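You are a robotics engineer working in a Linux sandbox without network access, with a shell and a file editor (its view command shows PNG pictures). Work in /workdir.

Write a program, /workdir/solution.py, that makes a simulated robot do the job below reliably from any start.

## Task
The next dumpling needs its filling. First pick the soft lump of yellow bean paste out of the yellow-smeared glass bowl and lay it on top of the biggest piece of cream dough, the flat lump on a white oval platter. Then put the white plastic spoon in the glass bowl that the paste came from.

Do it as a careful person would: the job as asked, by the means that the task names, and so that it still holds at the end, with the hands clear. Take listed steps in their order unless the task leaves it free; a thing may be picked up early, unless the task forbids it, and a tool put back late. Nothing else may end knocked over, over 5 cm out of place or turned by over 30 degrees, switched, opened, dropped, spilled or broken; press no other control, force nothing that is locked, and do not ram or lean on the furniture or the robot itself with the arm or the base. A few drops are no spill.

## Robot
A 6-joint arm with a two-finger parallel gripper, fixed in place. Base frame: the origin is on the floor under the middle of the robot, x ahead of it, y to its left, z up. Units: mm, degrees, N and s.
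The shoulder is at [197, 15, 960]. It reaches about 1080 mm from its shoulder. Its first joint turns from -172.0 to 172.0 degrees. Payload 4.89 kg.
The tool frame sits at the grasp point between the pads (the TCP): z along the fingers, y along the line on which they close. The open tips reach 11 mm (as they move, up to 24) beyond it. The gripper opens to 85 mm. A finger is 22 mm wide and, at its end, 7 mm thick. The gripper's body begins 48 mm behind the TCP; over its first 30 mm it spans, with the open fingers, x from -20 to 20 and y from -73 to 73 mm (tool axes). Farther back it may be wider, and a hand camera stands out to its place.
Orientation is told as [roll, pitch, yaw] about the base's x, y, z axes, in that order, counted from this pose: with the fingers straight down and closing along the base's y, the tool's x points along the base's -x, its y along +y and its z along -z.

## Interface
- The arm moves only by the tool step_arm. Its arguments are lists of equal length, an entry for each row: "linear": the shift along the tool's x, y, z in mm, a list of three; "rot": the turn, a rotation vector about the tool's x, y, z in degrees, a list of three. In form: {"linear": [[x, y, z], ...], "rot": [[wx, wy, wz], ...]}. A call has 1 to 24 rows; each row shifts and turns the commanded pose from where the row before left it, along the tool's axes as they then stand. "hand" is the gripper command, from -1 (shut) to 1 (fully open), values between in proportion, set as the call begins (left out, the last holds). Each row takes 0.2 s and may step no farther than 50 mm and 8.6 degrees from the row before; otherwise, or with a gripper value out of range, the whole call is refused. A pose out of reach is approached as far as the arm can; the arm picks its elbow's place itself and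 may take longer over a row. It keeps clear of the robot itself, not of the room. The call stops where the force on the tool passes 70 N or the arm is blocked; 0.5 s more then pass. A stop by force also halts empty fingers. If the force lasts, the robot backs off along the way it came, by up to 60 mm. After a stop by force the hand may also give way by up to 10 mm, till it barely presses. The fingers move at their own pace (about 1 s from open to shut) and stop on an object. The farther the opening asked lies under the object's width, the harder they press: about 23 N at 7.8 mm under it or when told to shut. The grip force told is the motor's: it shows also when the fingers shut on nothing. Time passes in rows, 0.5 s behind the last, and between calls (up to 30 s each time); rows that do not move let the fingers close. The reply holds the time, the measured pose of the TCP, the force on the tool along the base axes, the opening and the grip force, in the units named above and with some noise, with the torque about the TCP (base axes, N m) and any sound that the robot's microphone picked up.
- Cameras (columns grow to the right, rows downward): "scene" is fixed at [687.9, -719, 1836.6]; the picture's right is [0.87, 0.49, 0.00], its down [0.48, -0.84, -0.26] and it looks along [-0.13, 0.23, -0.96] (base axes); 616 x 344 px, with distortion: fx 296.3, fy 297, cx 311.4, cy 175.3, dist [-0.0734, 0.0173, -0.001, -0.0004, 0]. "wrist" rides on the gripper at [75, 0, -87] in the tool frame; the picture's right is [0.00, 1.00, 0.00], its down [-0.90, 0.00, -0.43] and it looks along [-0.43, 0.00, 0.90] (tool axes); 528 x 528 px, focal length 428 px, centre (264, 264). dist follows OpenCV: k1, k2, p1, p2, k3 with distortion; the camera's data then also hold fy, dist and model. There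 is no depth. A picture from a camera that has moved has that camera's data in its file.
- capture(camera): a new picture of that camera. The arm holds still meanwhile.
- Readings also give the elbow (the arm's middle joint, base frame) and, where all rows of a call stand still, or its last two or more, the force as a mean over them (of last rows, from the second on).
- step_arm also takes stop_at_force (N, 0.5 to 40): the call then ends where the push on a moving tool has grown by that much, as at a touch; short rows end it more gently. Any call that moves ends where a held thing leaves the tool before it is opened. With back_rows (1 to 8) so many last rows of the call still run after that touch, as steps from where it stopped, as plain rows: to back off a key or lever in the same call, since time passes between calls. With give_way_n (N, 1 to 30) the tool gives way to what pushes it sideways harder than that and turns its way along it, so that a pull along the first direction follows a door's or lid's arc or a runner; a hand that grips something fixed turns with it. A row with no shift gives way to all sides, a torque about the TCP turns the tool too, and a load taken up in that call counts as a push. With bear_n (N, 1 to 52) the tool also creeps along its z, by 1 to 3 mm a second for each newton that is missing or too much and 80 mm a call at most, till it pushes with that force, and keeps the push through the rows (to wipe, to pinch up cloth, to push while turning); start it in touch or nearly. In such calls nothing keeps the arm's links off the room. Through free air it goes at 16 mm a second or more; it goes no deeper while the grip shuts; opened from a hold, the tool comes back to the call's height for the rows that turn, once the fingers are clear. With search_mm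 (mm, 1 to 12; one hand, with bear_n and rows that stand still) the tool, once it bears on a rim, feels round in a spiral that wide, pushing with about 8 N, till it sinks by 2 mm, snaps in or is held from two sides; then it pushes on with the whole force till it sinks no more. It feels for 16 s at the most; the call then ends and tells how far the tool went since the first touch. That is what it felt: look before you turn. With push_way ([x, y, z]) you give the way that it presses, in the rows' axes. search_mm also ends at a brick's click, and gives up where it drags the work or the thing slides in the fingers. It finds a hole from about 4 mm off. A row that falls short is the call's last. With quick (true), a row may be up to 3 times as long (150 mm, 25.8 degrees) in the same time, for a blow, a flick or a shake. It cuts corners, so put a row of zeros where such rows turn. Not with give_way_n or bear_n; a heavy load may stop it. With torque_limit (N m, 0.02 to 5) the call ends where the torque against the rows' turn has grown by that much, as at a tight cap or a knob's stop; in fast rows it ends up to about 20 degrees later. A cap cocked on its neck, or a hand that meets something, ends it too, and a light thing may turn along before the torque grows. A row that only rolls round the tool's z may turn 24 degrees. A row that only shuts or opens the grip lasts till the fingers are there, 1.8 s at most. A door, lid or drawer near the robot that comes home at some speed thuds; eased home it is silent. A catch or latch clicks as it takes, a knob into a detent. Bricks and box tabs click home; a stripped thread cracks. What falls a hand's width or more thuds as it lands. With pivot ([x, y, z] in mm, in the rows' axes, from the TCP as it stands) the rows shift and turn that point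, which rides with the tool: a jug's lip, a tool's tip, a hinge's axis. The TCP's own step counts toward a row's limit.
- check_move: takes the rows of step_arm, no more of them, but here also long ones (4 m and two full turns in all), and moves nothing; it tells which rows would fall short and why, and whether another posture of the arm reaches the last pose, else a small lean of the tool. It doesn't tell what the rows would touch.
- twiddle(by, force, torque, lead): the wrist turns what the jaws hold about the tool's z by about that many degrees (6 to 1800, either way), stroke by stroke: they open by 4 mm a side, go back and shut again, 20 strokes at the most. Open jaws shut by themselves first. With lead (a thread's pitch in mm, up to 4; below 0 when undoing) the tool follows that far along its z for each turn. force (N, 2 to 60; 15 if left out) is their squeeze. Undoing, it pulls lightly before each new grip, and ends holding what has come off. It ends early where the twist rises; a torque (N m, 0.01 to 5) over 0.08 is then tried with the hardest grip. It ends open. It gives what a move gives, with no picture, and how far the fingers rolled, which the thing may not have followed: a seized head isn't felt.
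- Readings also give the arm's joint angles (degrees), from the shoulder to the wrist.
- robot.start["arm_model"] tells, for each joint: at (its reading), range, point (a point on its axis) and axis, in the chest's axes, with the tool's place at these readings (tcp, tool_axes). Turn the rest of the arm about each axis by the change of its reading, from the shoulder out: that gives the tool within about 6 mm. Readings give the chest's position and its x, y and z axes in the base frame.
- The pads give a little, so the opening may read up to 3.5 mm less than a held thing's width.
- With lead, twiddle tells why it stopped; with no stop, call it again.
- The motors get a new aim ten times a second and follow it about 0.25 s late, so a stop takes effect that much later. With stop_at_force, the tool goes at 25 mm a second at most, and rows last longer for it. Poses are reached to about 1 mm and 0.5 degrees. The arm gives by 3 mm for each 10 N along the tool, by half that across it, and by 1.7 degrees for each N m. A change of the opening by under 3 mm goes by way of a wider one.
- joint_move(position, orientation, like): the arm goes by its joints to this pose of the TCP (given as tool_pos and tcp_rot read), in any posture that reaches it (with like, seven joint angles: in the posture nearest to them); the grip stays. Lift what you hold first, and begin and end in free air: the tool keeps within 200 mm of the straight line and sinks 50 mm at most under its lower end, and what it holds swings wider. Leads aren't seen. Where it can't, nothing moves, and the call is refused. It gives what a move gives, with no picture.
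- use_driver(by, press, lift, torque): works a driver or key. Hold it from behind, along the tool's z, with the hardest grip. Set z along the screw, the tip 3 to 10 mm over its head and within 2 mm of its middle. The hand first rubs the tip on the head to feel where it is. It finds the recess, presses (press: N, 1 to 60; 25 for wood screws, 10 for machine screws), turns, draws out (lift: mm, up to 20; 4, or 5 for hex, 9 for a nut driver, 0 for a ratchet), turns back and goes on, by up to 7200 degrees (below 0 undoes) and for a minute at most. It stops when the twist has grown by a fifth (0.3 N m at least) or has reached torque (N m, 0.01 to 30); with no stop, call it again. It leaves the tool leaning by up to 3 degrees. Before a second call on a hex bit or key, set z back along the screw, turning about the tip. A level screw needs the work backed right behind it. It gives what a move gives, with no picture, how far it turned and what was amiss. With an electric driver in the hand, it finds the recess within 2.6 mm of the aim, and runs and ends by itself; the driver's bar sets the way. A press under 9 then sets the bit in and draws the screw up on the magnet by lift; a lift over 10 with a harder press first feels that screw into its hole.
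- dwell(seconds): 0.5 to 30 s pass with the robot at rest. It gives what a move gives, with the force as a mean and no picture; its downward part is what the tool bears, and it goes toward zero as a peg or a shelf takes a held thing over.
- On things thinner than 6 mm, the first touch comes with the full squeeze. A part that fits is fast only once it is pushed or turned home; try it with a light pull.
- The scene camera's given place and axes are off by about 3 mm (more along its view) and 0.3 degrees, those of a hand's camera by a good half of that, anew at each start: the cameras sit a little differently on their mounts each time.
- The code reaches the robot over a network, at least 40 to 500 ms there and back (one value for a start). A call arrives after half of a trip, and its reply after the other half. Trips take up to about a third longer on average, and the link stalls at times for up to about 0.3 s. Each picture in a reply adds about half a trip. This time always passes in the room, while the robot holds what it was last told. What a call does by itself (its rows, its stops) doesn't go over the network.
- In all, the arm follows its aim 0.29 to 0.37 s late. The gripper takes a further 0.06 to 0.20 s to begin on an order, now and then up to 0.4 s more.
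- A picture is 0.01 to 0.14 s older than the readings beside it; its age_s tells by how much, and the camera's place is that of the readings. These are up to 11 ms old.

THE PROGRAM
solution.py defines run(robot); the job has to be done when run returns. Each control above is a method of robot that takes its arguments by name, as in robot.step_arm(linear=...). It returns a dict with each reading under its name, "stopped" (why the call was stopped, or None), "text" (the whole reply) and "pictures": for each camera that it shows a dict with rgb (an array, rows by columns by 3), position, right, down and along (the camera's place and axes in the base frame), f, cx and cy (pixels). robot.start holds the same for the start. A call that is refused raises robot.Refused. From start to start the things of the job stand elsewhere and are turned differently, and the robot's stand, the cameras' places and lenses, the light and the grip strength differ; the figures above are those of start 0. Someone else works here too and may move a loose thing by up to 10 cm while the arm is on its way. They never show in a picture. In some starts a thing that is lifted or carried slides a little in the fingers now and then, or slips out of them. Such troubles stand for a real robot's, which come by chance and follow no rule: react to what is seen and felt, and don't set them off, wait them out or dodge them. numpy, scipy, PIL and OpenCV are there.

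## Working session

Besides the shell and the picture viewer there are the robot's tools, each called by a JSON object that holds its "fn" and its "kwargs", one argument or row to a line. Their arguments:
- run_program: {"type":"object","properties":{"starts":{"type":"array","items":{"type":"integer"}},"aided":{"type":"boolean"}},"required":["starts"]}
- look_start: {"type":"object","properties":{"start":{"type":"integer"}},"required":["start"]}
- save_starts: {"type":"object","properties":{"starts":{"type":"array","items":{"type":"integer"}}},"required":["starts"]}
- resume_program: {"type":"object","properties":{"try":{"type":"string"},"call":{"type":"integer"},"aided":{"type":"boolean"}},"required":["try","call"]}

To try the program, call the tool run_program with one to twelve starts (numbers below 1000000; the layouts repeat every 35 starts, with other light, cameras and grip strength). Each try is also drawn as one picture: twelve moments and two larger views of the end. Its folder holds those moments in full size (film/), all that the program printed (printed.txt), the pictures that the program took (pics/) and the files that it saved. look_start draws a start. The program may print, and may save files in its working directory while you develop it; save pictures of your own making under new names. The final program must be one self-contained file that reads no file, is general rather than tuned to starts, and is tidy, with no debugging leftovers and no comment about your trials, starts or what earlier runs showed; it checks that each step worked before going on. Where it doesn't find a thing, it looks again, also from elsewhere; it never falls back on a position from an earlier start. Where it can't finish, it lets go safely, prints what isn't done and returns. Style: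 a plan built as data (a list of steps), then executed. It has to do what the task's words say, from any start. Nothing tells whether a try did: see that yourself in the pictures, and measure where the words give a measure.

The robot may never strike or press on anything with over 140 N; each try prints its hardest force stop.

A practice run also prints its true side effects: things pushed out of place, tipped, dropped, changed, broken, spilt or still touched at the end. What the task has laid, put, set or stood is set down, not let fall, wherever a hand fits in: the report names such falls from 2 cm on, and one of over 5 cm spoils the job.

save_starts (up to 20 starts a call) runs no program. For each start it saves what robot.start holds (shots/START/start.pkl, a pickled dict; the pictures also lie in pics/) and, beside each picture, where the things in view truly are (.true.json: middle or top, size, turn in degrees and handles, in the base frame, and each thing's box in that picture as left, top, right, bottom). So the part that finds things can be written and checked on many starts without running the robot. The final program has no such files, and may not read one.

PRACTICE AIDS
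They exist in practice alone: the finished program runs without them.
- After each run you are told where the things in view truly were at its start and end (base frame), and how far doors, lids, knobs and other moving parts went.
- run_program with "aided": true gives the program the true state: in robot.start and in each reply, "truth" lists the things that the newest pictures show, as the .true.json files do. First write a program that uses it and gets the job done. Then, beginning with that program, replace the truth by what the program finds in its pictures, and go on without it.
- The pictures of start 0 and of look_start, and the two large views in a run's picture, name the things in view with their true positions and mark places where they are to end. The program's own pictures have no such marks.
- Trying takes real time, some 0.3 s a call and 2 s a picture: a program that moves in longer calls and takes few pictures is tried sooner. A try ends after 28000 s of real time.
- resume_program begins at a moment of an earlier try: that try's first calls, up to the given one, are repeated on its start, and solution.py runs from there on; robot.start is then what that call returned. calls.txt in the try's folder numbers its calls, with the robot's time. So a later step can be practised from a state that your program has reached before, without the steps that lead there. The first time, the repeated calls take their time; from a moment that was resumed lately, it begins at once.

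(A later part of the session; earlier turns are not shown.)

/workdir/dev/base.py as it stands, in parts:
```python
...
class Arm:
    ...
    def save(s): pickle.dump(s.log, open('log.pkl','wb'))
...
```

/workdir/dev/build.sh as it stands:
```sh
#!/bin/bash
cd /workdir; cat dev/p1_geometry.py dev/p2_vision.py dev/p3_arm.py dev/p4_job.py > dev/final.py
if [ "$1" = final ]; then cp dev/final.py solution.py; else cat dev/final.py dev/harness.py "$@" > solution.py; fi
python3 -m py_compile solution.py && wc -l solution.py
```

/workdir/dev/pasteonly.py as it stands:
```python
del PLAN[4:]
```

{"fn": "run_program", "kwargs": {
  "starts": [127,128,129,130,131,132,133,134,135,136,137,138]
}}

```text
start 127: the program ran to its end; ended at 104 s after 54 calls; force stops 0; side effects: none; picture: runs/066_start127/film.png
truly, at the start (base frame, mm): bean paste lump middle [741.0, -489.0, 805.0]; dough lump middle [748.0, -207.0, 810.0]; plastic spoon middle [859.0, -227.0, 823.0], turned -174.0 degrees; glass paste bowl middle [613.0, -648.0, 832.0], turned 48.0 degrees; leaf shred middle [583.0, -388.0, 801.0]; leaf shred middle [588.0, -397.0, 801.0]; dough piece middle [776.0, -209.0, 811.0]; dough piece middle [784.0, -228.0, 811.0]; oval platter middle [793.0, -252.0, 818.0], turned -150.0 degrees; untied leaf parcel middle [810.0, -339.0, 811.0]; untied leaf parcel middle [842.0, -309.0, 810.0]
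truly, at the end (base frame, mm): bean paste lump middle [743.0, -208.0, 821.0]; dough lump middle [748.0, -207.0, 810.0]; plastic spoon middle [622.0, -656.0, 831.0], turned 131.0 degrees; glass paste bowl middle [613.0, -648.0, 832.0], turned 48.0 degrees; dough piece middle [776.0, -209.0, 811.0]; dough piece middle [784.0, -228.0, 811.0]; oval platter middle [793.0, -252.0, 818.0], turned -150.0 degrees; untied leaf parcel middle [842.0, -309.0, 810.0]; untied leaf parcel middle [810.0, -339.0, 811.0]; glass oil bowl middle [992.0, -508.0, 832.0], turned -135.0 degrees
truly, parts that move: top island drawer unit drawer slides from 0 (shut) to 475 (open) mm: 0 at the start, 0 to 0 on the way, 0 at the end
Done: the paste lies on the dough and the spoon in the paste bowl.

start 128: the program ran to its end; ended at 99 s after 54 calls; force stops 0; side effects: none; picture: runs/066_start128/film.png
truly, at the start (base frame, mm): bean paste lump middle [741.0, -560.0, 805.0]; dough lump middle [748.0, -277.0, 810.0]; plastic spoon middle [859.0, -298.0, 823.0], turned -174.0 degrees; glass paste bowl middle [645.0, -693.0, 832.0], turned -107.0 degrees
truly, at the end (base frame, mm): bean paste lump middle [746.0, -283.0, 821.0]; dough lump middle [748.0, -277.0, 810.0]; plastic spoon middle [652.0, -702.0, 831.0], turned 130.0 degrees; glass paste bowl middle [645.0, -693.0, 832.0], turned -107.0 degrees; dough piece middle [776.0, -280.0, 811.0]; dough piece middle [784.0, -298.0, 811.0]; oval platter middle [793.0, -323.0, 818.0], turned -150.0 degrees; untied leaf parcel middle [842.0, -380.0, 810.0]; untied leaf parcel middle [810.0, -410.0, 811.0]; rice bowl middle [1049.0, -452.0, 826.0], turned -135.0 degrees; tied leaf parcel middle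 [1089.0, -185.0, 810.0]; tied leaf parcel middle [1099.0, -218.0, 813.0]; leaf tie middle [1119.0, -260.0, 817.0]; glass oil bowl middle [992.0, -579.0, 832.0], turned -135.0 degrees
truly, parts that move: top island drawer unit drawer slides from 0 (shut) to 475 (open) mm: 0 at the start, 0 to 0 on the way, 0 at the end
Done: the paste lies on the dough and the spoon in the paste bowl.

start 129: the program ran to its end; ended at 158 s after 73 calls; force stops 0; side effects: none; picture: runs/066_start129/film.png
truly, at the start (base frame, mm): bean paste lump middle [671.0, -560.0, 805.0]; dough lump middle [677.0, -277.0, 810.0]; plastic spoon middle [788.0, -298.0, 823.0], turned -174.0 degrees; glass paste bowl middle [569.0, -626.0, 832.0], turned 91.0 degrees
truly, at the end (base frame, mm): bean paste lump middle [673.0, -283.0, 821.0]; dough lump middle [677.0, -277.0, 810.0]; plastic spoon middle [576.0, -636.0, 831.0], turned 129.0 degrees; glass paste bowl middle [569.0, -628.0, 832.0], turned 92.0 degrees; dough piece middle [706.0, -280.0, 811.0]; dough piece middle [714.0, -298.0, 811.0]; oval platter middle [723.0, -323.0, 818.0], turned -150.0 degrees; untied leaf parcel middle [771.0, -380.0, 810.0]; untied leaf parcel middle [739.0, -410.0, 811.0]; rice bowl middle [978.0, -452.0, 826.0], turned -135.0 degrees; glass oil bowl middle [921.0, -579.0, 832.0], turned -135.0 degrees
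truly, parts that move: top island drawer unit drawer slides from 0 (shut) to 475 (open) mm: 0 at the start, 0 to 0 on the way, 0 at the end
Done: the paste lies on the dough and the spoon in the paste bowl.

start 130: the program ran to its end; ended at 117 s after 56 calls; force stops 0; side effects: none; picture: runs/066_start130/film.png
truly, at the start (base frame, mm): bean paste lump middle [741.0, -560.0, 805.0]; dough lump middle [748.0, -277.0, 810.0]; plastic spoon middle [859.0, -298.0, 823.0], turned -174.0 degrees; glass paste bowl middle [726.0, -695.0, 832.0], turned 82.0 degrees; dinner plate middle [368.0, -820.0, 812.0], turned -135.0 degrees
truly, at the end (base frame, mm): bean paste lump middle [746.0, -281.0, 821.0]; dough lump middle [748.0, -277.0, 810.0]; plastic spoon middle [735.0, -703.0, 832.0], turned 135.0 degrees; glass paste bowl middle [726.0, -695.0, 832.0], turned 82.0 degrees; dough piece middle [776.0, -280.0, 811.0]; dough piece middle [784.0, -298.0, 811.0]; oval platter middle [793.0, -323.0, 818.0], turned -150.0 degrees; untied leaf parcel middle [842.0, -380.0, 810.0]; untied leaf parcel middle [810.0, -410.0, 811.0]; rice bowl middle [1049.0, -452.0, 826.0], turned -135.0 degrees; tied leaf parcel middle [1089.0, -185.0, 810.0]; tied leaf parcel middle [1099.0, -218.0, 813.0]; leaf tie middle [1119.0, -260.0, 817.0]; glass oil bowl middle [992.0, -579.0, 832.0], turned -135.0 degrees
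truly, parts that move: top island drawer unit drawer slides from 0 (shut) to 475 (open) mm: 0 at the start, 0 to 0 on the way, 0 at the end
Done: the paste lies on the dough and the spoon in the paste bowl.

start 131: the program ran to its end; ended at 126 s after 54 calls; force stops 0; side effects: none; picture: runs/066_start131/film.png
truly, at the start (base frame, mm): bean paste lump middle [706.0, -524.0, 805.0]; dough lump middle [712.0, -242.0, 810.0]; plastic spoon middle [824.0, -263.0, 823.0], turned -174.0 degrees; glass paste bowl middle [551.0, -614.0, 832.0], turned 121.0 degrees; leaf shred middle [547.0, -424.0, 801.0]; leaf shred middle [553.0, -433.0, 801.0]; dinner plate middle [332.0, -785.0, 812.0], turned -135.0 degrees
truly, at the end (base frame, mm): bean paste lump middle [711.0, -242.0, 821.0]; dough lump middle [712.0, -242.0, 810.0]; plastic spoon middle [562.0, -624.0, 832.0], turned 130.0 degrees; glass paste bowl middle [552.0, -615.0, 832.0], turned 120.0 degrees; dough piece middle [741.0, -245.0, 811.0]; dough piece middle [749.0, -263.0, 811.0]; oval platter middle [758.0, -287.0, 818.0], turned -150.0 degrees; untied leaf parcel middle [806.0, -345.0, 810.0]; untied leaf parcel middle [775.0, -374.0, 811.0]; rice bowl middle [1013.0, -417.0, 826.0], turned -135.0 degrees; tied leaf parcel middle [1054.0, -150.0, 810.0]; tied leaf parcel middle [1064.0, -182.0, 813.0]; leaf tie middle [1083.0, -225.0, 817.0]; glass oil bowl middle [956.0, -544.0, 832.0], turned -135.0 degrees
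truly, parts that move: top island drawer unit drawer slides from 0 (shut) to 475 (open) mm: 0 at the start, 0 to 0 on the way, 0 at the end
Done: the paste lies on the dough and the spoon in the paste bowl.

start 132: the program ran to its end; ended at 118 s after 54 calls; force stops 0; side effects: none; picture: runs/066_start132/film.png
truly, at the start (base frame, mm): bean paste lump middle [671.0, -489.0, 805.0]; dough lump middle [677.0, -207.0, 810.0]; plastic spoon middle [788.0, -228.0, 823.0], turned -174.0 degrees; glass paste bowl middle [485.0, -537.0, 832.0], turned -137.0 degrees; dough piece middle [706.0, -209.0, 811.0]; dough piece middle [713.0, -228.0, 811.0]; oval platter middle [723.0, -252.0, 818.0], turned -151.0 degrees
truly, at the end (base frame, mm): bean paste lump middle [672.0, -209.0, 821.0]; dough lump middle [677.0, -207.0, 810.0]; plastic spoon middle [493.0, -545.0, 831.0], turned 129.0 degrees; glass paste bowl middle [485.0, -537.0, 832.0], turned -137.0 degrees; dough piece middle [706.0, -209.0, 811.0]; dough piece middle [713.0, -228.0, 811.0]; oval platter middle [723.0, -252.0, 818.0], turned -150.0 degrees; untied leaf parcel middle [771.0, -310.0, 810.0]; untied leaf parcel middle [739.0, -339.0, 811.0]; leaf shred middle [512.0, -388.0, 801.0]; leaf shred middle [518.0, -397.0, 801.0]; rice bowl middle [978.0, -381.0, 826.0], turned -135.0 degrees; tied leaf parcel middle [1018.0, -115.0, 810.0]; tied leaf parcel middle [1029.0, -147.0, 813.0]; leaf tie middle [1048.0, -190.0, 817.0]; glass oil bowl middle [921.0, -509.0, 832.0], turned -135.0 degrees
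truly, parts that move: top island drawer unit drawer slides from 0 (shut) to 475 (open) mm: 0 at the start, 0 to 0 on the way, 0 at the end
Done: the paste lies on the dough and the spoon in the paste bowl.

start 133: the program ran to its end; ended at 114 s after 54 calls; force stops 0; side effects: none; picture: runs/066_start133/film.png
truly, at the start (base frame, mm): bean paste lump middle [635.0, -524.0, 805.0]; dough lump middle [642.0, -242.0, 810.0]; plastic spoon middle [753.0, -263.0, 823.0], turned -174.0 degrees; glass paste bowl middle [628.0, -691.0, 832.0], turned 178.0 degrees; dough piece middle [670.0, -245.0, 811.0]; dough piece middle [678.0, -263.0, 811.0]; oval platter middle [687.0, -288.0, 818.0], turned -150.0 degrees; leaf shred middle [476.0, -424.0, 801.0]; leaf shred middle [482.0, -433.0, 801.0]; untied leaf parcel middle [704.0, -375.0, 811.0]; untied leaf parcel middle [736.0, -345.0, 810.0]
truly, at the end (base frame, mm): bean paste lump middle [638.0, -246.0, 821.0]; dough lump middle [642.0, -242.0, 810.0]; plastic spoon middle [635.0, -702.0, 832.0], turned 129.0 degrees; glass paste bowl middle [628.0, -692.0, 832.0], turned 178.0 degrees; dough piece middle [670.0, -245.0, 811.0]; dough piece middle [678.0, -263.0, 811.0]; oval platter middle [687.0, -288.0, 818.0], turned -150.0 degrees; untied leaf parcel middle [736.0, -345.0, 810.0]; untied leaf parcel middle [704.0, -375.0, 811.0]; rice bowl middle [943.0, -417.0, 826.0], turned -135.0 degrees; tied leaf parcel middle [983.0, -150.0, 810.0]; tied leaf parcel middle [993.0, -182.0, 813.0]; leaf tie middle [1013.0, -225.0, 817.0]; glass oil bowl middle [886.0, -544.0, 832.0], turned -135.0 degrees
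truly, parts that move: top island drawer unit drawer slides from 0 (shut) to 475 (open) mm: 0 at the start, 0 to 0 on the way, 0 at the end
Done: the paste lies on the dough and the spoon in the paste bowl.

start 134: the program ran to its end; ended at 100 s after 54 calls; force stops 0; side effects: none; picture: runs/066_start134/film.png
truly, at the start (base frame, mm): bean paste lump middle [706.0, -524.0, 805.0]; dough lump middle [712.0, -242.0, 810.0]; plastic spoon middle [824.0, -263.0, 823.0], turned -174.0 degrees; glass paste bowl middle [629.0, -701.0, 832.0], turned -52.0 degrees; leaf shred middle [547.0, -424.0, 801.0]; leaf shred middle [553.0, -433.0, 801.0]
truly, at the end (base frame, mm): bean paste lump middle [709.0, -242.0, 821.0]; dough lump middle [712.0, -242.0, 810.0]; plastic spoon middle [636.0, -709.0, 831.0], turned 129.0 degrees; glass paste bowl middle [629.0, -701.0, 832.0], turned -52.0 degrees; dough piece middle [741.0, -245.0, 811.0]; dough piece middle [749.0, -263.0, 811.0]; oval platter middle [758.0, -287.0, 818.0], turned -150.0 degrees; untied leaf parcel middle [806.0, -345.0, 810.0]; untied leaf parcel middle [775.0, -374.0, 811.0]; rice bowl middle [1013.0, -417.0, 826.0], turned -135.0 degrees; tied leaf parcel middle [1054.0, -150.0, 810.0]; tied leaf parcel middle [1064.0, -182.0, 813.0]; leaf tie middle [1083.0, -225.0, 817.0]; glass oil bowl middle [956.0, -544.0, 832.0], turned -135.0 degrees
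truly, parts that move: top island drawer unit drawer slides from 0 (shut) to 475 (open) mm: 0 at the start, 0 to 0 on the way, 0 at the end
Done: the paste lies on the dough and the spoon in the paste bowl.

start 135: the program ran to its end; ended at 112 s after 54 calls; force stops 0; side effects: none; picture: runs/066_start135/film.png
truly, at the start (base frame, mm): bean paste lump middle [671.0, -489.0, 805.0]; dough lump middle [677.0, -207.0, 810.0]; plastic spoon middle [788.0, -227.0, 823.0], turned -174.0 degrees; glass paste bowl middle [627.0, -655.0, 832.0], turned 51.0 degrees; dough piece middle [706.0, -209.0, 811.0]
truly, at the end (base frame, mm): bean paste lump middle [678.0, -207.0, 821.0]; dough lump middle [677.0, -207.0, 810.0]; plastic spoon middle [635.0, -665.0, 831.0], turned 131.0 degrees; glass paste bowl middle [628.0, -656.0, 832.0], turned 51.0 degrees; dough piece middle [706.0, -209.0, 811.0]; dough piece middle [714.0, -228.0, 811.0]; oval platter middle [723.0, -252.0, 818.0], turned -150.0 degrees; untied leaf parcel middle [771.0, -309.0, 810.0]; untied leaf parcel middle [739.0, -339.0, 811.0]; rice bowl middle [978.0, -381.0, 826.0], turned -135.0 degrees; glass oil bowl middle [921.0, -508.0, 832.0], turned -135.0 degrees
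truly, parts that move: top island drawer unit drawer slides from 0 (shut) to 475 (open) mm: 0 at the start, 0 to 0 on the way, 0 at the end
Done: the paste lies on the dough and the spoon in the paste bowl.

start 136: the program ran to its end; ended at 124 s after 54 calls; force stops 0; side effects: none; picture: runs/066_start136/film.png
truly, at the start (base frame, mm): bean paste lump middle [706.0, -524.0, 805.0]; dough lump middle [712.0, -242.0, 810.0]; plastic spoon middle [824.0, -263.0, 823.0], turned -174.0 degrees; glass paste bowl middle [684.0, -685.0, 832.0], turned 113.0 degrees; dinner plate middle [332.0, -785.0, 812.0], turned -135.0 degrees; tongs middle [170.0, -927.0, 815.0], turned -43.0 degrees
truly, at the end (base frame, mm): bean paste lump middle [709.0, -241.0, 821.0]; dough lump middle [712.0, -242.0, 810.0]; plastic spoon middle [690.0, -692.0, 831.0], turned 132.0 degrees; glass paste bowl middle [684.0, -685.0, 832.0], turned 113.0 degrees; dough piece middle [741.0, -245.0, 811.0]; dough piece middle [749.0, -263.0, 811.0]; oval platter middle [758.0, -288.0, 818.0], turned -150.0 degrees; untied leaf parcel middle [806.0, -345.0, 810.0]; untied leaf parcel middle [775.0, -374.0, 811.0]; rice bowl middle [1013.0, -417.0, 826.0], turned -135.0 degrees; tied leaf parcel middle [1054.0, -150.0, 810.0]; tied leaf parcel middle [1064.0, -182.0, 813.0]; leaf tie middle [1083.0, -225.0, 817.0]; glass oil bowl middle [956.0, -544.0, 832.0], turned -135.0 degrees
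Done: the paste lies on the dough and the spoon in the paste bowl.

start 137: the program ran to its end; ended at 101 s after 54 calls; force stops 0; side effects: none; picture: runs/066_start137/film.png
truly, at the start (base frame, mm): bean paste lump middle [671.0, -489.0, 805.0]; dough lump middle [677.0, -207.0, 810.0]; plastic spoon middle [788.0, -227.0, 823.0], turned -174.0 degrees; glass paste bowl middle [692.0, -663.0, 832.0], turned -146.0 degrees; leaf shred middle [512.0, -388.0, 801.0]; leaf shred middle [518.0, -397.0, 801.0]; dough piece middle [706.0, -209.0, 811.0]; dough piece middle [713.0, -228.0, 811.0]; oval platter middle [723.0, -252.0, 818.0], turned -150.0 degrees
truly, at the end (base frame, mm): bean paste lump middle [675.0, -208.0, 821.0]; dough lump middle [677.0, -207.0, 810.0]; plastic spoon middle [701.0, -672.0, 831.0], turned 134.0 degrees; glass paste bowl middle [692.0, -664.0, 832.0], turned -146.0 degrees; dough piece middle [706.0, -209.0, 811.0]; dough piece middle [714.0, -228.0, 811.0]; oval platter middle [723.0, -252.0, 818.0], turned -150.0 degrees; untied leaf parcel middle [771.0, -309.0, 810.0]; untied leaf parcel middle [739.0, -339.0, 811.0]; rice bowl middle [978.0, -381.0, 826.0], turned -135.0 degrees; glass oil bowl middle [921.0, -508.0, 832.0], turned -135.0 degrees
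truly, parts that move: top island drawer unit drawer slides from 0 (shut) to 475 (open) mm: 0 at the start, 0 to 0 on the way, 0 at the end
Done: the paste lies on the dough and the spoon in the paste bowl.

start 138: the program ran to its end; ended at 119 s after 54 calls; force stops 0; side effects: none; picture: runs/066_start138/film.png
truly, at the start (base frame, mm): bean paste lump middle [706.0, -524.0, 805.0]; dough lump middle [712.0, -242.0, 810.0]; plastic spoon middle [824.0, -263.0, 823.0], turned -174.0 degrees; glass paste bowl middle [691.0, -727.0, 832.0], turned -173.0 degrees; dinner plate middle [332.0, -785.0, 812.0], turned -135.0 degrees
truly, at the end (base frame, mm): bean paste lump middle [708.0, -242.0, 821.0]; dough lump middle [712.0, -242.0, 810.0]; plastic spoon middle [692.0, -729.0, 831.0], turned 131.0 degrees; glass paste bowl middle [689.0, -726.0, 832.0], turned -173.0 degrees; dough piece middle [741.0, -245.0, 811.0]; dough piece middle [749.0, -263.0, 811.0]; oval platter middle [758.0, -287.0, 818.0], turned -150.0 degrees; untied leaf parcel middle [806.0, -345.0, 810.0]; untied leaf parcel middle [775.0, -374.0, 811.0]; rice bowl middle [1013.0, -417.0, 826.0], turned -135.0 degrees; tied leaf parcel middle [1054.0, -150.0, 810.0]; glass oil bowl middle [956.0, -544.0, 832.0], turned -135.0 degrees
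truly, parts that move: top island drawer unit drawer slides from 0 (shut) to 475 (open) mm: 0 at the start, 0 to 0 on the way, 0 at the end
Done: the paste lies on the dough and the spoon in the paste bowl.
```

```bash
cd /workdir; cat > /tmp/ends.py <<'E'
import sys,glob,numpy as np,cv2
from PIL import Image
out=[]
for r in sorted(glob.glob('/workdir/runs/'+sys.argv[1]+'_start*')):
    P=sorted(glob.glob(r+'/pics/*wrist.png'))
    a=np.array(Image.open(P[-1]).convert('RGB'))[145:305,184:344]
    b=np.array(Image.open(P[-2]).convert('RGB'))[65:385,104:424]
    im=np.hstack([cv2.resize(a,(200,200),interpolation=cv2.INTER_CUBIC),cv2.resize(b,(200,200),interpolation=cv2.INTER_AREA)])
    cv2.putText(im,r.split('start')[-1],(4,14),0,0.5,(255,0,0),1); out.append(im)
while len(out)%3: out.append(np.zeros_like(out[0]))
Image.fromarray(np.vstack([np.hstack(out[i:i+3]) for i in range(0,len(out),3)])).save('/tmp/a.png')
E
python3 /tmp/ends.py 066
```

```text
(no output)
```

View /tmp/a.png

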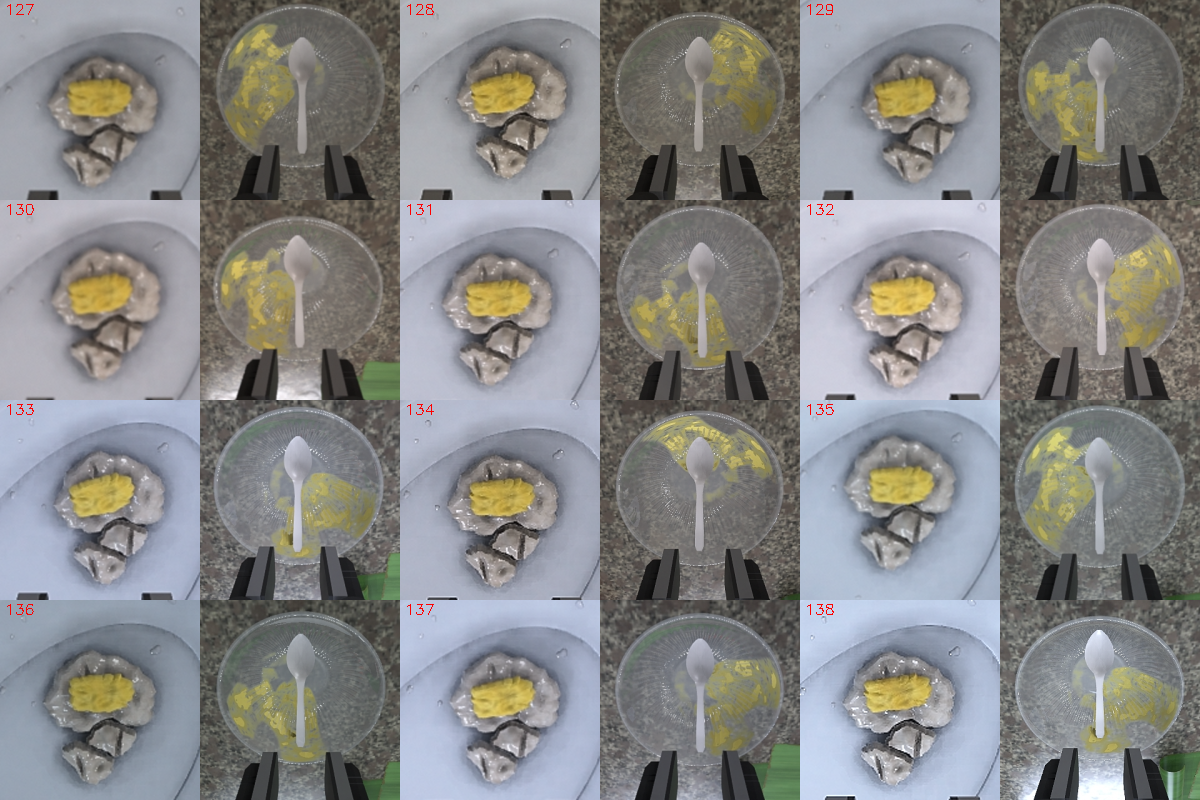

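{"fn": "run_program", "kwargs": {
  "starts": [139,140,141,142,143,144,145,146,147,148,149,150]
}}

```text
start 139: the program ran to its end; ended at 112 s after 54 calls; force stops 0; side effects: none; picture: runs/067_start139/film.png
truly, at the start (base frame, mm): bean paste lump middle [706.0, -525.0, 805.0]; dough lump middle [712.0, -242.0, 810.0]; plastic spoon middle [824.0, -263.0, 823.0], turned -174.0 degrees; glass paste bowl middle [624.0, -681.0, 832.0], turned 113.0 degrees; dinner plate middle [332.0, -785.0, 812.0], turned -135.0 degrees; tongs middle [170.0, -927.0, 815.0], turned -43.0 degrees; leaf shred middle [547.0, -424.0, 801.0]; leaf shred middle [553.0, -433.0, 801.0]
truly, at the end (base frame, mm): bean paste lump middle [714.0, -243.0, 821.0]; dough lump middle [712.0, -242.0, 810.0]; plastic spoon middle [632.0, -688.0, 831.0], turned 130.0 degrees; glass paste bowl middle [624.0, -681.0, 832.0], turned 113.0 degrees; dough piece middle [741.0, -245.0, 811.0]; dough piece middle [749.0, -263.0, 811.0]; oval platter middle [758.0, -288.0, 818.0], turned -151.0 degrees; untied leaf parcel middle [806.0, -345.0, 810.0]; untied leaf parcel middle [775.0, -375.0, 811.0]; rice bowl middle [1013.0, -417.0, 826.0], turned -135.0 degrees; tied leaf parcel middle [1054.0, -150.0, 810.0]; tied leaf parcel middle [1064.0, -182.0, 813.0]; leaf tie middle [1083.0, -225.0, 817.0]; glass oil bowl middle [956.0, -544.0, 832.0], turned -135.0 degrees
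truly, parts that move: top island drawer unit drawer slides from 0 (shut) to 475 (open) mm: 0 at the start, 0 to 0 on the way, 0 at the end
Done: the paste lies on the dough and the spoon in the paste bowl.

start 140: the program ran to its end; ended at 166 s after 80 calls; force stops 0; side effects: none; picture: runs/067_start140/film.png
truly, at the start (base frame, mm): bean paste lump middle [671.0, -560.0, 805.0]; dough lump middle [677.0, -277.0, 810.0]; plastic spoon middle [788.0, -298.0, 823.0], turned -174.0 degrees; glass paste bowl middle [625.0, -753.0, 832.0], turned -28.0 degrees; leaf shred middle [512.0, -459.0, 801.0]; leaf shred middle [518.0, -468.0, 801.0]
truly, at the end (base frame, mm): bean paste lump middle [675.0, -279.0, 821.0]; dough lump middle [677.0, -277.0, 810.0]; plastic spoon middle [630.0, -760.0, 831.0], turned 127.0 degrees; glass paste bowl middle [625.0, -753.0, 832.0], turned -28.0 degrees; dough piece middle [706.0, -280.0, 811.0]; dough piece middle [713.0, -297.0, 810.0]; oval platter middle [723.0, -323.0, 818.0], turned -150.0 degrees; untied leaf parcel middle [771.0, -380.0, 810.0]; untied leaf parcel middle [739.0, -410.0, 811.0]; leaf shred middle [518.0, -468.0, 801.0]; rice bowl middle [978.0, -452.0, 826.0], turned -135.0 degrees; glass oil bowl middle [921.0, -579.0, 832.0], turned -135.0 degrees
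truly, parts that move: top island drawer unit drawer slides from 0 (shut) to 475 (open) mm: 0 at the start, 0 to 0 on the way, 0 at the end
check paste: the paste does not lie on the dough
Done: the paste lies on the dough and the spoon in the paste bowl.

start 141: the program ran to its end; ended at 102 s after 54 calls; force stops 0; side effects: none; picture: runs/067_start141/film.png
truly, at the start (base frame, mm): bean paste lump middle [635.0, -524.0, 805.0]; dough lump middle [642.0, -242.0, 810.0]; plastic spoon middle [753.0, -263.0, 823.0], turned -174.0 degrees; glass paste bowl middle [523.0, -620.0, 832.0], turned -140.0 degrees; leaf shred middle [476.0, -424.0, 801.0]; leaf shred middle [482.0, -433.0, 801.0]; untied leaf parcel middle [704.0, -375.0, 811.0]; oval platter middle [687.0, -288.0, 818.0], turned -150.0 degrees; dough piece middle [678.0, -263.0, 811.0]; dough piece middle [670.0, -245.0, 811.0]
truly, at the end (base frame, mm): bean paste lump middle [638.0, -244.0, 821.0]; dough lump middle [642.0, -242.0, 810.0]; plastic spoon middle [530.0, -629.0, 831.0], turned 127.0 degrees; glass paste bowl middle [523.0, -621.0, 832.0], turned -140.0 degrees; dough piece middle [670.0, -245.0, 811.0]; dough piece middle [678.0, -263.0, 811.0]; oval platter middle [687.0, -288.0, 818.0], turned -150.0 degrees; untied leaf parcel middle [736.0, -345.0, 810.0]; untied leaf parcel middle [704.0, -375.0, 811.0]; tie offcut middle [959.0, -144.0, 814.0]; rice bowl middle [943.0, -417.0, 826.0], turned -135.0 degrees; tied leaf parcel middle [983.0, -150.0, 810.0]; tied leaf parcel middle [993.0, -182.0, 813.0]; leaf tie middle [1013.0, -225.0, 817.0]; glass oil bowl middle [886.0, -544.0, 832.0], turned -135.0 degrees
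Done: the paste lies on the dough and the spoon in the paste bowl.

start 142: the program ran to its end; ended at 100 s after 54 calls; force stops 0; side effects: none; picture: runs/067_start142/film.png
truly, at the start (base frame, mm): bean paste lump middle [777.0, -524.0, 805.0]; dough lump middle [783.0, -242.0, 810.0]; plastic spoon middle [894.0, -263.0, 823.0], turned -174.0 degrees; glass paste bowl middle [697.0, -717.0, 832.0], turned -106.0 degrees; dough piece middle [812.0, -245.0, 811.0]; dough piece middle [820.0, -263.0, 811.0]; oval platter middle [829.0, -287.0, 818.0], turned -150.0 degrees
truly, at the end (base frame, mm): bean paste lump middle [780.0, -245.0, 821.0]; dough lump middle [783.0, -242.0, 810.0]; plastic spoon middle [705.0, -727.0, 831.0], turned 132.0 degrees; glass paste bowl middle [698.0, -717.0, 832.0], turned -106.0 degrees; dough piece middle [812.0, -245.0, 811.0]; dough piece middle [820.0, -263.0, 811.0]; oval platter middle [829.0, -287.0, 818.0], turned -150.0 degrees; untied leaf parcel middle [877.0, -345.0, 810.0]; untied leaf parcel middle [845.0, -374.0, 811.0]; rice bowl middle [1084.0, -417.0, 826.0], turned -135.0 degrees; tied leaf parcel middle [1125.0, -150.0, 810.0]; tied leaf parcel middle [1135.0, -182.0, 813.0]; leaf tie middle [1154.0, -225.0, 817.0]; glass oil bowl middle [1027.0, -544.0, 832.0], turned -135.0 degrees
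truly, parts that move: top island drawer unit drawer slides from 0 (shut) to 475 (open) mm: 0 at the start, 0 to 0 on the way, 0 at the end
Done: the paste lies on the dough and the spoon in the paste bowl.

start 143: the program ran to its end; ended at 119 s after 54 calls; force stops 0; side effects: none; picture: runs/067_start143/film.png
truly, at the start (base frame, mm): bean paste lump middle [706.0, -525.0, 805.0]; dough lump middle [712.0, -242.0, 810.0]; plastic spoon middle [824.0, -263.0, 823.0], turned -174.0 degrees; glass paste bowl middle [677.0, -727.0, 832.0], turned -45.0 degrees; dinner plate middle [332.0, -785.0, 812.0], turned -135.0 degrees; leaf shred middle [547.0, -424.0, 801.0]; tongs middle [170.0, -927.0, 815.0], turned -43.0 degrees; leaf shred middle [553.0, -433.0, 801.0]
truly, at the end (base frame, mm): bean paste lump middle [715.0, -243.0, 821.0]; dough lump middle [712.0, -242.0, 810.0]; plastic spoon middle [690.0, -740.0, 832.0], turned 131.0 degrees; glass paste bowl middle [678.0, -727.0, 832.0], turned -45.0 degrees; dough piece middle [741.0, -245.0, 811.0]; dough piece middle [749.0, -263.0, 811.0]; oval platter middle [758.0, -288.0, 818.0], turned -151.0 degrees; untied leaf parcel middle [806.0, -345.0, 810.0]; untied leaf parcel middle [775.0, -375.0, 811.0]; rice bowl middle [1013.0, -417.0, 826.0], turned -135.0 degrees; glass oil bowl middle [956.0, -544.0, 832.0], turned -135.0 degrees
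Done: the paste lies on the dough and the spoon in the paste bowl.

start 144: the program ran to its end; ended at 109 s after 54 calls; force stops 0; side effects: none; picture: runs/067_start144/film.png
truly, at the start (base frame, mm): bean paste lump middle [741.0, -489.0, 805.0]; dough lump middle [748.0, -207.0, 810.0]; plastic spoon middle [859.0, -228.0, 823.0], turned -174.0 degrees; glass paste bowl middle [677.0, -680.0, 832.0], turned -88.0 degrees; leaf shred middle [582.0, -388.0, 801.0]; leaf shred middle [588.0, -397.0, 801.0]; dough piece middle [776.0, -209.0, 811.0]; dough piece middle [784.0, -228.0, 811.0]; oval platter middle [793.0, -252.0, 818.0], turned -151.0 degrees; untied leaf parcel middle [810.0, -339.0, 811.0]
truly, at the end (base frame, mm): bean paste lump middle [744.0, -209.0, 821.0]; dough lump middle [748.0, -207.0, 810.0]; plastic spoon middle [685.0, -687.0, 831.0], turned 133.0 degrees; glass paste bowl middle [677.0, -680.0, 832.0], turned -88.0 degrees; dough piece middle [776.0, -209.0, 811.0]; dough piece middle [784.0, -228.0, 811.0]; oval platter middle [793.0, -252.0, 818.0], turned -151.0 degrees; untied leaf parcel middle [842.0, -310.0, 810.0]; untied leaf parcel middle [810.0, -339.0, 811.0]; tie offcut middle [1065.0, -109.0, 814.0]; rice bowl middle [1049.0, -381.0, 826.0], turned -135.0 degrees; tied leaf parcel middle [1089.0, -115.0, 810.0]; tied leaf parcel middle [1099.0, -147.0, 813.0]; glass oil bowl middle [992.0, -509.0, 832.0], turned -135.0 degrees
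truly, parts that move: top island drawer unit drawer slides from 0 (shut) to 475 (open) mm: 0 at the start, 0 to 0 on the way, 0 at the end
Done: the paste lies on the dough and the spoon in the paste bowl.

start 145: the program ran to its end; ended at 145 s after 75 calls; force stops 0; side effects: none; picture: runs/067_start145/film.png
truly, at the start (base frame, mm): bean paste lump middle [706.0, -595.0, 805.0]; dough lump middle [712.0, -313.0, 810.0]; plastic spoon middle [824.0, -334.0, 823.0], turned -174.0 degrees; glass paste bowl middle [673.0, -719.0, 832.0], turned -42.0 degrees
truly, at the end (base frame, mm): bean paste lump middle [710.0, -314.0, 821.0]; dough lump middle [712.0, -313.0, 810.0]; plastic spoon middle [679.0, -726.0, 831.0], turned 132.0 degrees; glass paste bowl middle [672.0, -719.0, 832.0], turned -42.0 degrees; dough piece middle [741.0, -315.0, 811.0]; dough piece middle [749.0, -334.0, 811.0]; oval platter middle [758.0, -358.0, 818.0], turned -150.0 degrees; untied leaf parcel middle [806.0, -416.0, 810.0]; untied leaf parcel middle [775.0, -445.0, 811.0]; leaf shred middle [553.0, -503.0, 801.0]; rice bowl middle [1013.0, -487.0, 826.0], turned -135.0 degrees; glass oil bowl middle [956.0, -614.0, 832.0], turned -135.0 degrees
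truly, parts that move: top island drawer unit drawer slides from 0 (shut) to 475 (open) mm: 0 at the start, 0 to 0 on the way, 0 at the end
Done: the paste lies on the dough and the spoon in the paste bowl.

start 146: the program ran to its end; ended at 102 s after 54 calls; force stops 0; side effects: none; picture: runs/067_start146/film.png
truly, at the start (base frame, mm): bean paste lump middle [671.0, -560.0, 805.0]; dough lump middle [677.0, -277.0, 810.0]; plastic spoon middle [788.0, -298.0, 823.0], turned -174.0 degrees; glass paste bowl middle [541.0, -689.0, 832.0], turned -142.0 degrees; leaf shred middle [512.0, -459.0, 801.0]; leaf shred middle [518.0, -468.0, 801.0]
truly, at the end (base frame, mm): bean paste lump middle [674.0, -280.0, 821.0]; dough lump middle [677.0, -277.0, 810.0]; plastic spoon middle [545.0, -699.0, 831.0], turned 125.0 degrees; glass paste bowl middle [541.0, -689.0, 832.0], turned -142.0 degrees; dough piece middle [706.0, -280.0, 811.0]; dough piece middle [714.0, -298.0, 811.0]; oval platter middle [723.0, -323.0, 818.0], turned -150.0 degrees; untied leaf parcel middle [771.0, -380.0, 810.0]; untied leaf parcel middle [739.0, -410.0, 811.0]; rice bowl middle [978.0, -452.0, 826.0], turned -135.0 degrees; tied leaf parcel middle [1018.0, -185.0, 810.0]; leaf tie middle [1048.0, -260.0, 817.0]; glass oil bowl middle [921.0, -579.0, 832.0], turned -135.0 degrees
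truly, parts that move: top island drawer unit drawer slides from 0 (shut) to 475 (open) mm: 0 at the start, 0 to 0 on the way, 0 at the end
Done: the paste lies on the dough and the spoon in the paste bowl.

start 147: the program ran to its end; ended at 139 s after 71 calls; force stops 0; side effects: none; picture: runs/067_start147/film.png
truly, at the start (base frame, mm): bean paste lump middle [671.0, -489.0, 805.0]; dough lump middle [677.0, -207.0, 810.0]; plastic spoon middle [788.0, -227.0, 823.0], turned -174.0 degrees; glass paste bowl middle [598.0, -593.0, 832.0], turned -141.0 degrees; leaf shred middle [512.0, -388.0, 801.0]; leaf shred middle [518.0, -397.0, 801.0]; oval platter middle [723.0, -252.0, 818.0], turned -150.0 degrees; dough piece middle [713.0, -228.0, 811.0]; dough piece middle [706.0, -209.0, 811.0]; untied leaf parcel middle [739.0, -339.0, 811.0]; untied leaf parcel middle [771.0, -309.0, 810.0]
truly, at the end (base frame, mm): bean paste lump middle [674.0, -207.0, 821.0]; dough lump middle [677.0, -207.0, 810.0]; plastic spoon middle [549.0, -543.0, 831.0], turned 132.0 degrees; glass paste bowl middle [542.0, -533.0, 832.0], turned -142.0 degrees; dough piece middle [706.0, -209.0, 811.0]; dough piece middle [713.0, -228.0, 811.0]; oval platter middle [723.0, -252.0, 818.0], turned -150.0 degrees; untied leaf parcel middle [771.0, -309.0, 810.0]; untied leaf parcel middle [739.0, -339.0, 811.0]; rice bowl middle [978.0, -381.0, 826.0], turned -135.0 degrees; tied leaf parcel middle [1018.0, -115.0, 810.0]; tied leaf parcel middle [1029.0, -147.0, 813.0]; leaf tie middle [1048.0, -189.0, 817.0]; glass oil bowl middle [921.0, -508.0, 832.0], turned -135.0 degrees
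Done: the paste lies on the dough and the spoon in the paste bowl.

start 148: the program ran to its end; ended at 154 s after 79 calls; force stops 0; side effects: none; picture: runs/067_start148/film.png
truly, at the start (base frame, mm): bean paste lump middle [706.0, -595.0, 805.0]; dough lump middle [712.0, -313.0, 810.0]; plastic spoon middle [824.0, -334.0, 823.0], turned -174.0 degrees; glass paste bowl middle [615.0, -672.0, 832.0], turned 162.0 degrees; leaf shred middle [547.0, -494.0, 801.0]; dough piece middle [741.0, -315.0, 811.0]; leaf shred middle [553.0, -503.0, 801.0]; dough piece middle [749.0, -334.0, 811.0]; oval platter middle [758.0, -358.0, 818.0], turned -150.0 degrees; untied leaf parcel middle [775.0, -445.0, 811.0]; untied leaf parcel middle [806.0, -416.0, 810.0]
truly, at the end (base frame, mm): bean paste lump middle [709.0, -316.0, 821.0]; dough lump middle [712.0, -313.0, 810.0]; plastic spoon middle [623.0, -681.0, 831.0], turned 130.0 degrees; glass paste bowl middle [615.0, -672.0, 832.0], turned 162.0 degrees; dough piece middle [741.0, -315.0, 811.0]; dough piece middle [749.0, -334.0, 811.0]; oval platter middle [758.0, -358.0, 818.0], turned -150.0 degrees; untied leaf parcel middle [806.0, -416.0, 810.0]; untied leaf parcel middle [775.0, -445.0, 811.0]; leaf shred middle [547.0, -494.0, 801.0]; leaf shred middle [553.0, -503.0, 801.0]; rice bowl middle [1013.0, -487.0, 826.0], turned -135.0 degrees; glass oil bowl middle [956.0, -614.0, 832.0], turned -135.0 degrees
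truly, parts that move: top island drawer unit drawer slides from 0 (shut) to 475 (open) mm: 0 at the start, 0 to 0 on the way, 0 at the end
grip paste: the arm fell short of its aim
grip paste: the arm fell short of its aim
grip paste: the arm fell short of its aim
grip paste: the arm fell short of its aim
grip paste: the arm fell short of its aim
Done: the paste lies on the dough and the spoon in the paste bowl.

start 149: the program ran to its end; ended at 108 s after 54 calls; force stops 0; side effects: none; picture: runs/067_start149/film.png
truly, at the start (base frame, mm): bean paste lump middle [741.0, -560.0, 805.0]; dough lump middle [748.0, -277.0, 810.0]; plastic spoon middle [859.0, -298.0, 823.0], turned -174.0 degrees; glass paste bowl middle [658.0, -753.0, 832.0], turned -56.0 degrees; leaf shred middle [583.0, -459.0, 801.0]; leaf shred middle [588.0, -468.0, 801.0]; dough piece middle [776.0, -280.0, 811.0]; dough piece middle [784.0, -298.0, 811.0]; oval platter middle [793.0, -323.0, 818.0], turned -150.0 degrees; untied leaf parcel middle [810.0, -410.0, 811.0]
truly, at the end (base frame, mm): bean paste lump middle [743.0, -280.0, 821.0]; dough lump middle [748.0, -277.0, 810.0]; plastic spoon middle [662.0, -760.0, 831.0], turned 128.0 degrees; glass paste bowl middle [658.0, -753.0, 832.0], turned -56.0 degrees; dough piece middle [776.0, -280.0, 811.0]; dough piece middle [784.0, -298.0, 811.0]; oval platter middle [793.0, -323.0, 818.0], turned -151.0 degrees; untied leaf parcel middle [842.0, -380.0, 810.0]; untied leaf parcel middle [810.0, -410.0, 811.0]; rice bowl middle [1049.0, -452.0, 826.0], turned -135.0 degrees; tied leaf parcel middle [1089.0, -185.0, 810.0]; tied leaf parcel middle [1099.0, -218.0, 813.0]; leaf tie middle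 [1119.0, -260.0, 817.0]; glass oil bowl middle [992.0, -579.0, 832.0], turned -135.0 degrees
truly, parts that move: top island drawer unit drawer slides from 0 (shut) to 475 (open) mm: 0 at the start, 0 to 0 on the way, 0 at the end
Done: the paste lies on the dough and the spoon in the paste bowl.

start 150: the program ran to its end; ended at 162 s after 73 calls; force stops 0; side effects: none; picture: runs/067_start150/film.png
truly, at the start (base frame, mm): bean paste lump middle [671.0, -489.0, 805.0]; dough lump middle [677.0, -207.0, 810.0]; plastic spoon middle [788.0, -227.0, 823.0], turned -174.0 degrees; glass paste bowl middle [575.0, -539.0, 832.0], turned 18.0 degrees; dough piece middle [706.0, -209.0, 811.0]; dough piece middle [713.0, -228.0, 811.0]; oval platter middle [723.0, -252.0, 818.0], turned -150.0 degrees
truly, at the end (base frame, mm): bean paste lump middle [673.0, -210.0, 821.0]; dough lump middle [677.0, -207.0, 810.0]; plastic spoon middle [582.0, -550.0, 832.0], turned 133.0 degrees; glass paste bowl middle [575.0, -540.0, 832.0], turned 17.0 degrees; dough piece middle [706.0, -209.0, 811.0]; dough piece middle [714.0, -228.0, 811.0]; oval platter middle [723.0, -252.0, 818.0], turned -150.0 degrees; untied leaf parcel middle [771.0, -309.0, 810.0]; untied leaf parcel middle [739.0, -339.0, 811.0]; leaf shred middle [512.0, -388.0, 801.0]; leaf shred middle [518.0, -397.0, 801.0]; tie offcut middle [995.0, -109.0, 814.0]; rice bowl middle [978.0, -381.0, 826.0], turned -135.0 degrees; tied leaf parcel middle [1018.0, -115.0, 810.0]; glass oil bowl middle [921.0, -508.0, 832.0], turned -135.0 degrees
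truly, parts that move: top island drawer unit drawer slides from 0 (shut) to 475 (open) mm: 0 at the start, 0 to 0 on the way, 0 at the end
Done: the paste lies on the dough and the spoon in the paste bowl.
```

```bash
cd /workdir; cat /tmp/cropf.py | head -20; ls runs/067_start140/pics/*.png | xargs -n1 basename | tr '\n' ' '; sed -n 15,36p runs/067_start148/calls.txt; dev/build.sh dev/pasteonly.py
```

```text
import sys,glob,numpy as np,cv2
from PIL import Image
# cropf.py mode run:i,j,k (index among wrist pictures) ; mode c=crop, f=full
mode=sys.argv[1]; out=[]
for a in sys.argv[2:]:
    run,idx=a.split(':')
    F=sorted(glob.glob(f'/workdir/runs/{run}/pics/*wrist.png'))
    for i in idx.split(','):
        if int(i)>=len(F): continue
        im=np.array(Image.open(F[int(i)]).convert('RGB'))
        if mode=='c': im=im[170:430,134:394].copy()
        im=cv2.resize(im,(300,300),interpolation=cv2.INTER_AREA if mode!='c' else cv2.INTER_CUBIC)
        cv2.putText(im,f"{run[4:]}:{i} {F[int(i)].split('/')[-1][:3]}",(4,14),0,0.45,(255,0,0),1)
        out.append(im)
while len(out)%4: out.append(np.zeros_like(out[0]))
Image.fromarray(np.vstack([np.hstack(out[i:i+4]) for i in range(0,len(out),4)])).save('/tmp/a.png')
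000_scene.png 000_wrist.png 002_wrist.png 005_wrist.png 008_wrist.png 010_wrist.png 015_wrist.png 023_wrist.png 026_wrist.png 028_wrist.png 036_wrist.png 039_wrist.png 041_wrist.png 043_wrist.png 049_wrist.png 057_wrist.png 059_wrist.png 062_wrist.png 070_wrist.png 072_wrist.png 074_wrist.png 075_scene.png 080_wrist.png 090_wrist.png 099_wrist.png 102_wrist.png 15 34.2 s step_arm
16 35.7 s step_arm
17 37.1 s step_arm
18 38.6 s step_arm
19 39.8 s step_arm
20 45.7 s step_arm
21 49.1 s step_arm
22 50.6 s step_arm
23 52.6 s step_arm
24 53.7 s step_arm
25 54.8 s step_arm
26 55.8 s step_arm
27 56.9 s step_arm
28 57.9 s step_arm
29 59.6 s step_arm
30 63.8 s step_arm
31 64.0 s capture
32 66.0 s step_arm
33 66.2 s capture
34 67.8 s step_arm
35 69.6 s step_arm
36 73.2 s step_arm
1225 solution.py
```

{"fn": "run_program", "kwargs": {
  "starts": [148,140],
  "aided": true
}}

```text
start 148: the program ran to its end; ended at 105 s after 52 calls; force stops 0; side effects: none; picture: runs/068_start148/film.png
truly, at the start (base frame, mm): bean paste lump middle [706.0, -595.0, 805.0]; dough lump middle [712.0, -313.0, 810.0]; plastic spoon middle [824.0, -334.0, 823.0], turned -174.0 degrees; glass paste bowl middle [615.0, -672.0, 832.0], turned 162.0 degrees; leaf shred middle [547.0, -494.0, 801.0]; dough piece middle [741.0, -315.0, 811.0]; leaf shred middle [553.0, -503.0, 801.0]; dough piece middle [749.0, -334.0, 811.0]; oval platter middle [758.0, -358.0, 818.0], turned -150.0 degrees; untied leaf parcel middle [775.0, -445.0, 811.0]; untied leaf parcel middle [806.0, -416.0, 810.0]
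truly, at the end (base frame, mm): bean paste lump middle [709.0, -316.0, 821.0]; dough lump middle [712.0, -313.0, 810.0]; plastic spoon middle [824.0, -334.0, 823.0], turned -174.0 degrees; glass paste bowl middle [615.0, -672.0, 832.0], turned 162.0 degrees; dough piece middle [741.0, -315.0, 811.0]; dough piece middle [749.0, -334.0, 811.0]; oval platter middle [758.0, -358.0, 818.0], turned -150.0 degrees; untied leaf parcel middle [806.0, -416.0, 810.0]; untied leaf parcel middle [775.0, -445.0, 811.0]; leaf shred middle [547.0, -494.0, 801.0]; leaf shred middle [553.0, -503.0, 801.0]; rice bowl middle [1013.0, -487.0, 826.0], turned -135.0 degrees; glass oil bowl middle [956.0, -614.0, 832.0], turned -135.0 degrees
truly, parts that move: top island drawer unit drawer slides from 0 (shut) to 475 (open) mm: 0 at the start, 0 to 0 on the way, 0 at the end
grip paste: the arm fell short of its aim
grip paste: the arm fell short of its aim
grip paste: the arm fell short of its aim
grip paste: the arm fell short of its aim
Done: the paste lies on the dough and the spoon in the paste bowl.

start 140: the program ran to its end; ended at 59 s after 28 calls; force stops 0; side effects: none; picture: runs/068_start140/film.png
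truly, at the start (base frame, mm): bean paste lump middle [671.0, -560.0, 805.0]; dough lump middle [677.0, -277.0, 810.0]; plastic spoon middle [788.0, -298.0, 823.0], turned -174.0 degrees; glass paste bowl middle [625.0, -753.0, 832.0], turned -28.0 degrees; leaf shred middle [512.0, -459.0, 801.0]; leaf shred middle [518.0, -468.0, 801.0]
truly, at the end (base frame, mm): bean paste lump middle [674.0, -277.0, 821.0]; dough lump middle [677.0, -277.0, 810.0]; plastic spoon middle [788.0, -298.0, 823.0], turned -174.0 degrees; glass paste bowl middle [625.0, -753.0, 832.0], turned -28.0 degrees; dough piece middle [706.0, -280.0, 811.0]; dough piece middle [713.0, -298.0, 811.0]; oval platter middle [723.0, -323.0, 818.0], turned -150.0 degrees; untied leaf parcel middle [771.0, -380.0, 810.0]; untied leaf parcel middle [739.0, -410.0, 811.0]; leaf shred middle [518.0, -468.0, 801.0]; rice bowl middle [978.0, -452.0, 826.0], turned -135.0 degrees; tied leaf parcel middle [1018.0, -185.0, 810.0]; glass oil bowl middle [921.0, -579.0, 832.0], turned -135.0 degrees
truly, parts that move: top island drawer unit drawer slides from 0 (shut) to 475 (open) mm: 0 at the start, 0 to 0 on the way, 0 at the end
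Done: the paste lies on the dough and the spoon in the paste bowl.
```

```bash
cd /workdir; grep -A14 "grip_paste/feel/send" runs/068_start148/debug.txt | cut -c1-200; grep choose runs/068_start148/debug.txt; python3 /tmp/cropf.py c 067_start140:6,7,8,9,12,13,14,16
```

```text
21 t=50.2 grip_paste/feel/send 13 {'stop_at_force': 4.0} [755.6, -583.5, 825.5] [-0.1, -0.3, -134.7] w 29.9 0.1 F [-0.2, -0.3, 0.6]  
22 t=51.6 grip_paste/release/set_opening 1 {'hand': 0.11} [755.6, -583.5, 825.5] [-0.1, -0.3, -134.7] w 47.7 0.0 F [0.1, -0.3, 0.3]  
23 t=53.7 grip_paste/release/rise/move/send 10 {} [755.6, -581.9, 902.5] [0.2, 0.1, -134.7] w 47.7 0.1 F [-0.4, -0.4, 0.8]  
PRINT grip paste: the arm fell short of its aim
24 t=54.8 grip_paste/pinch/rise/move/send 4 {} [753.9, -581.3, 912.5] [0.4, 0.2, -134.7] w 47.7 0.2 F [0.3, -0.5, -0.7]  
PRINT grip paste: the arm fell short of its aim
25 t=55.8 grip_paste/pinch/rise/move/send 4 {} [753.0, -580.1, 919.5] [0.4, 0.2, -134.7] w 47.7 0.2 F [0.7, -0.3, 0.2]  
PRINT grip paste: the arm fell short of its aim
26 t=56.9 grip_paste/pinch/rise/move/send 4 {} [751.7, -579.5, 924.6] [0.5, 0.2, -134.7] w 47.7 0.1 F [0.4, 0.3, -0.5]  
PRINT grip paste: the arm fell short of its aim
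27 t=57.9 grip_paste/pinch/rise/move/send 3 {} [750.7, -578.4, 931.7] [0.5, 0.2, -134.7] w 47.1 0.0 F [-0.6, 0.2, -0.2]  
28 t=59.6 grip_paste/pinch/locate/look/travel/move/send 4 {} [712.1, -546.5, 933.0] [0.4, 0.2, -134.7] w 47.1 0.0 F [-0.2, -0.9, -0.3]  
29 t=63.6 grip_paste/pinch/locate/look/travel/move/send 16 {} [725.4, -556.7, 998.6] [-0.1, -4.0, -40.4] w 47.1 0.1 F [0.2, 0.2, 0.3]  
30 PIC 5 wrist grip_paste/pinch/locate/look/view_of
      TRUE bean paste lump [753.0, -586.0, 805.0] None None
       choose (27.8, (array([ 703.8, -593.7,  825.8]), 225.0, 0.0), 47.1, 30.47276673523432, 'counter', 802.0)
       choose (5.3, (array([ 751. , -584.6,  825. ]), 309.0, 5.0), 32.6, 19.095084507026126, 'counter', 799.8)
       choose (23.6, (array([ 708.6, -313.6,  842.6]), -101.3, 5.2), 28.3, None, 'counter', 799.8)
```

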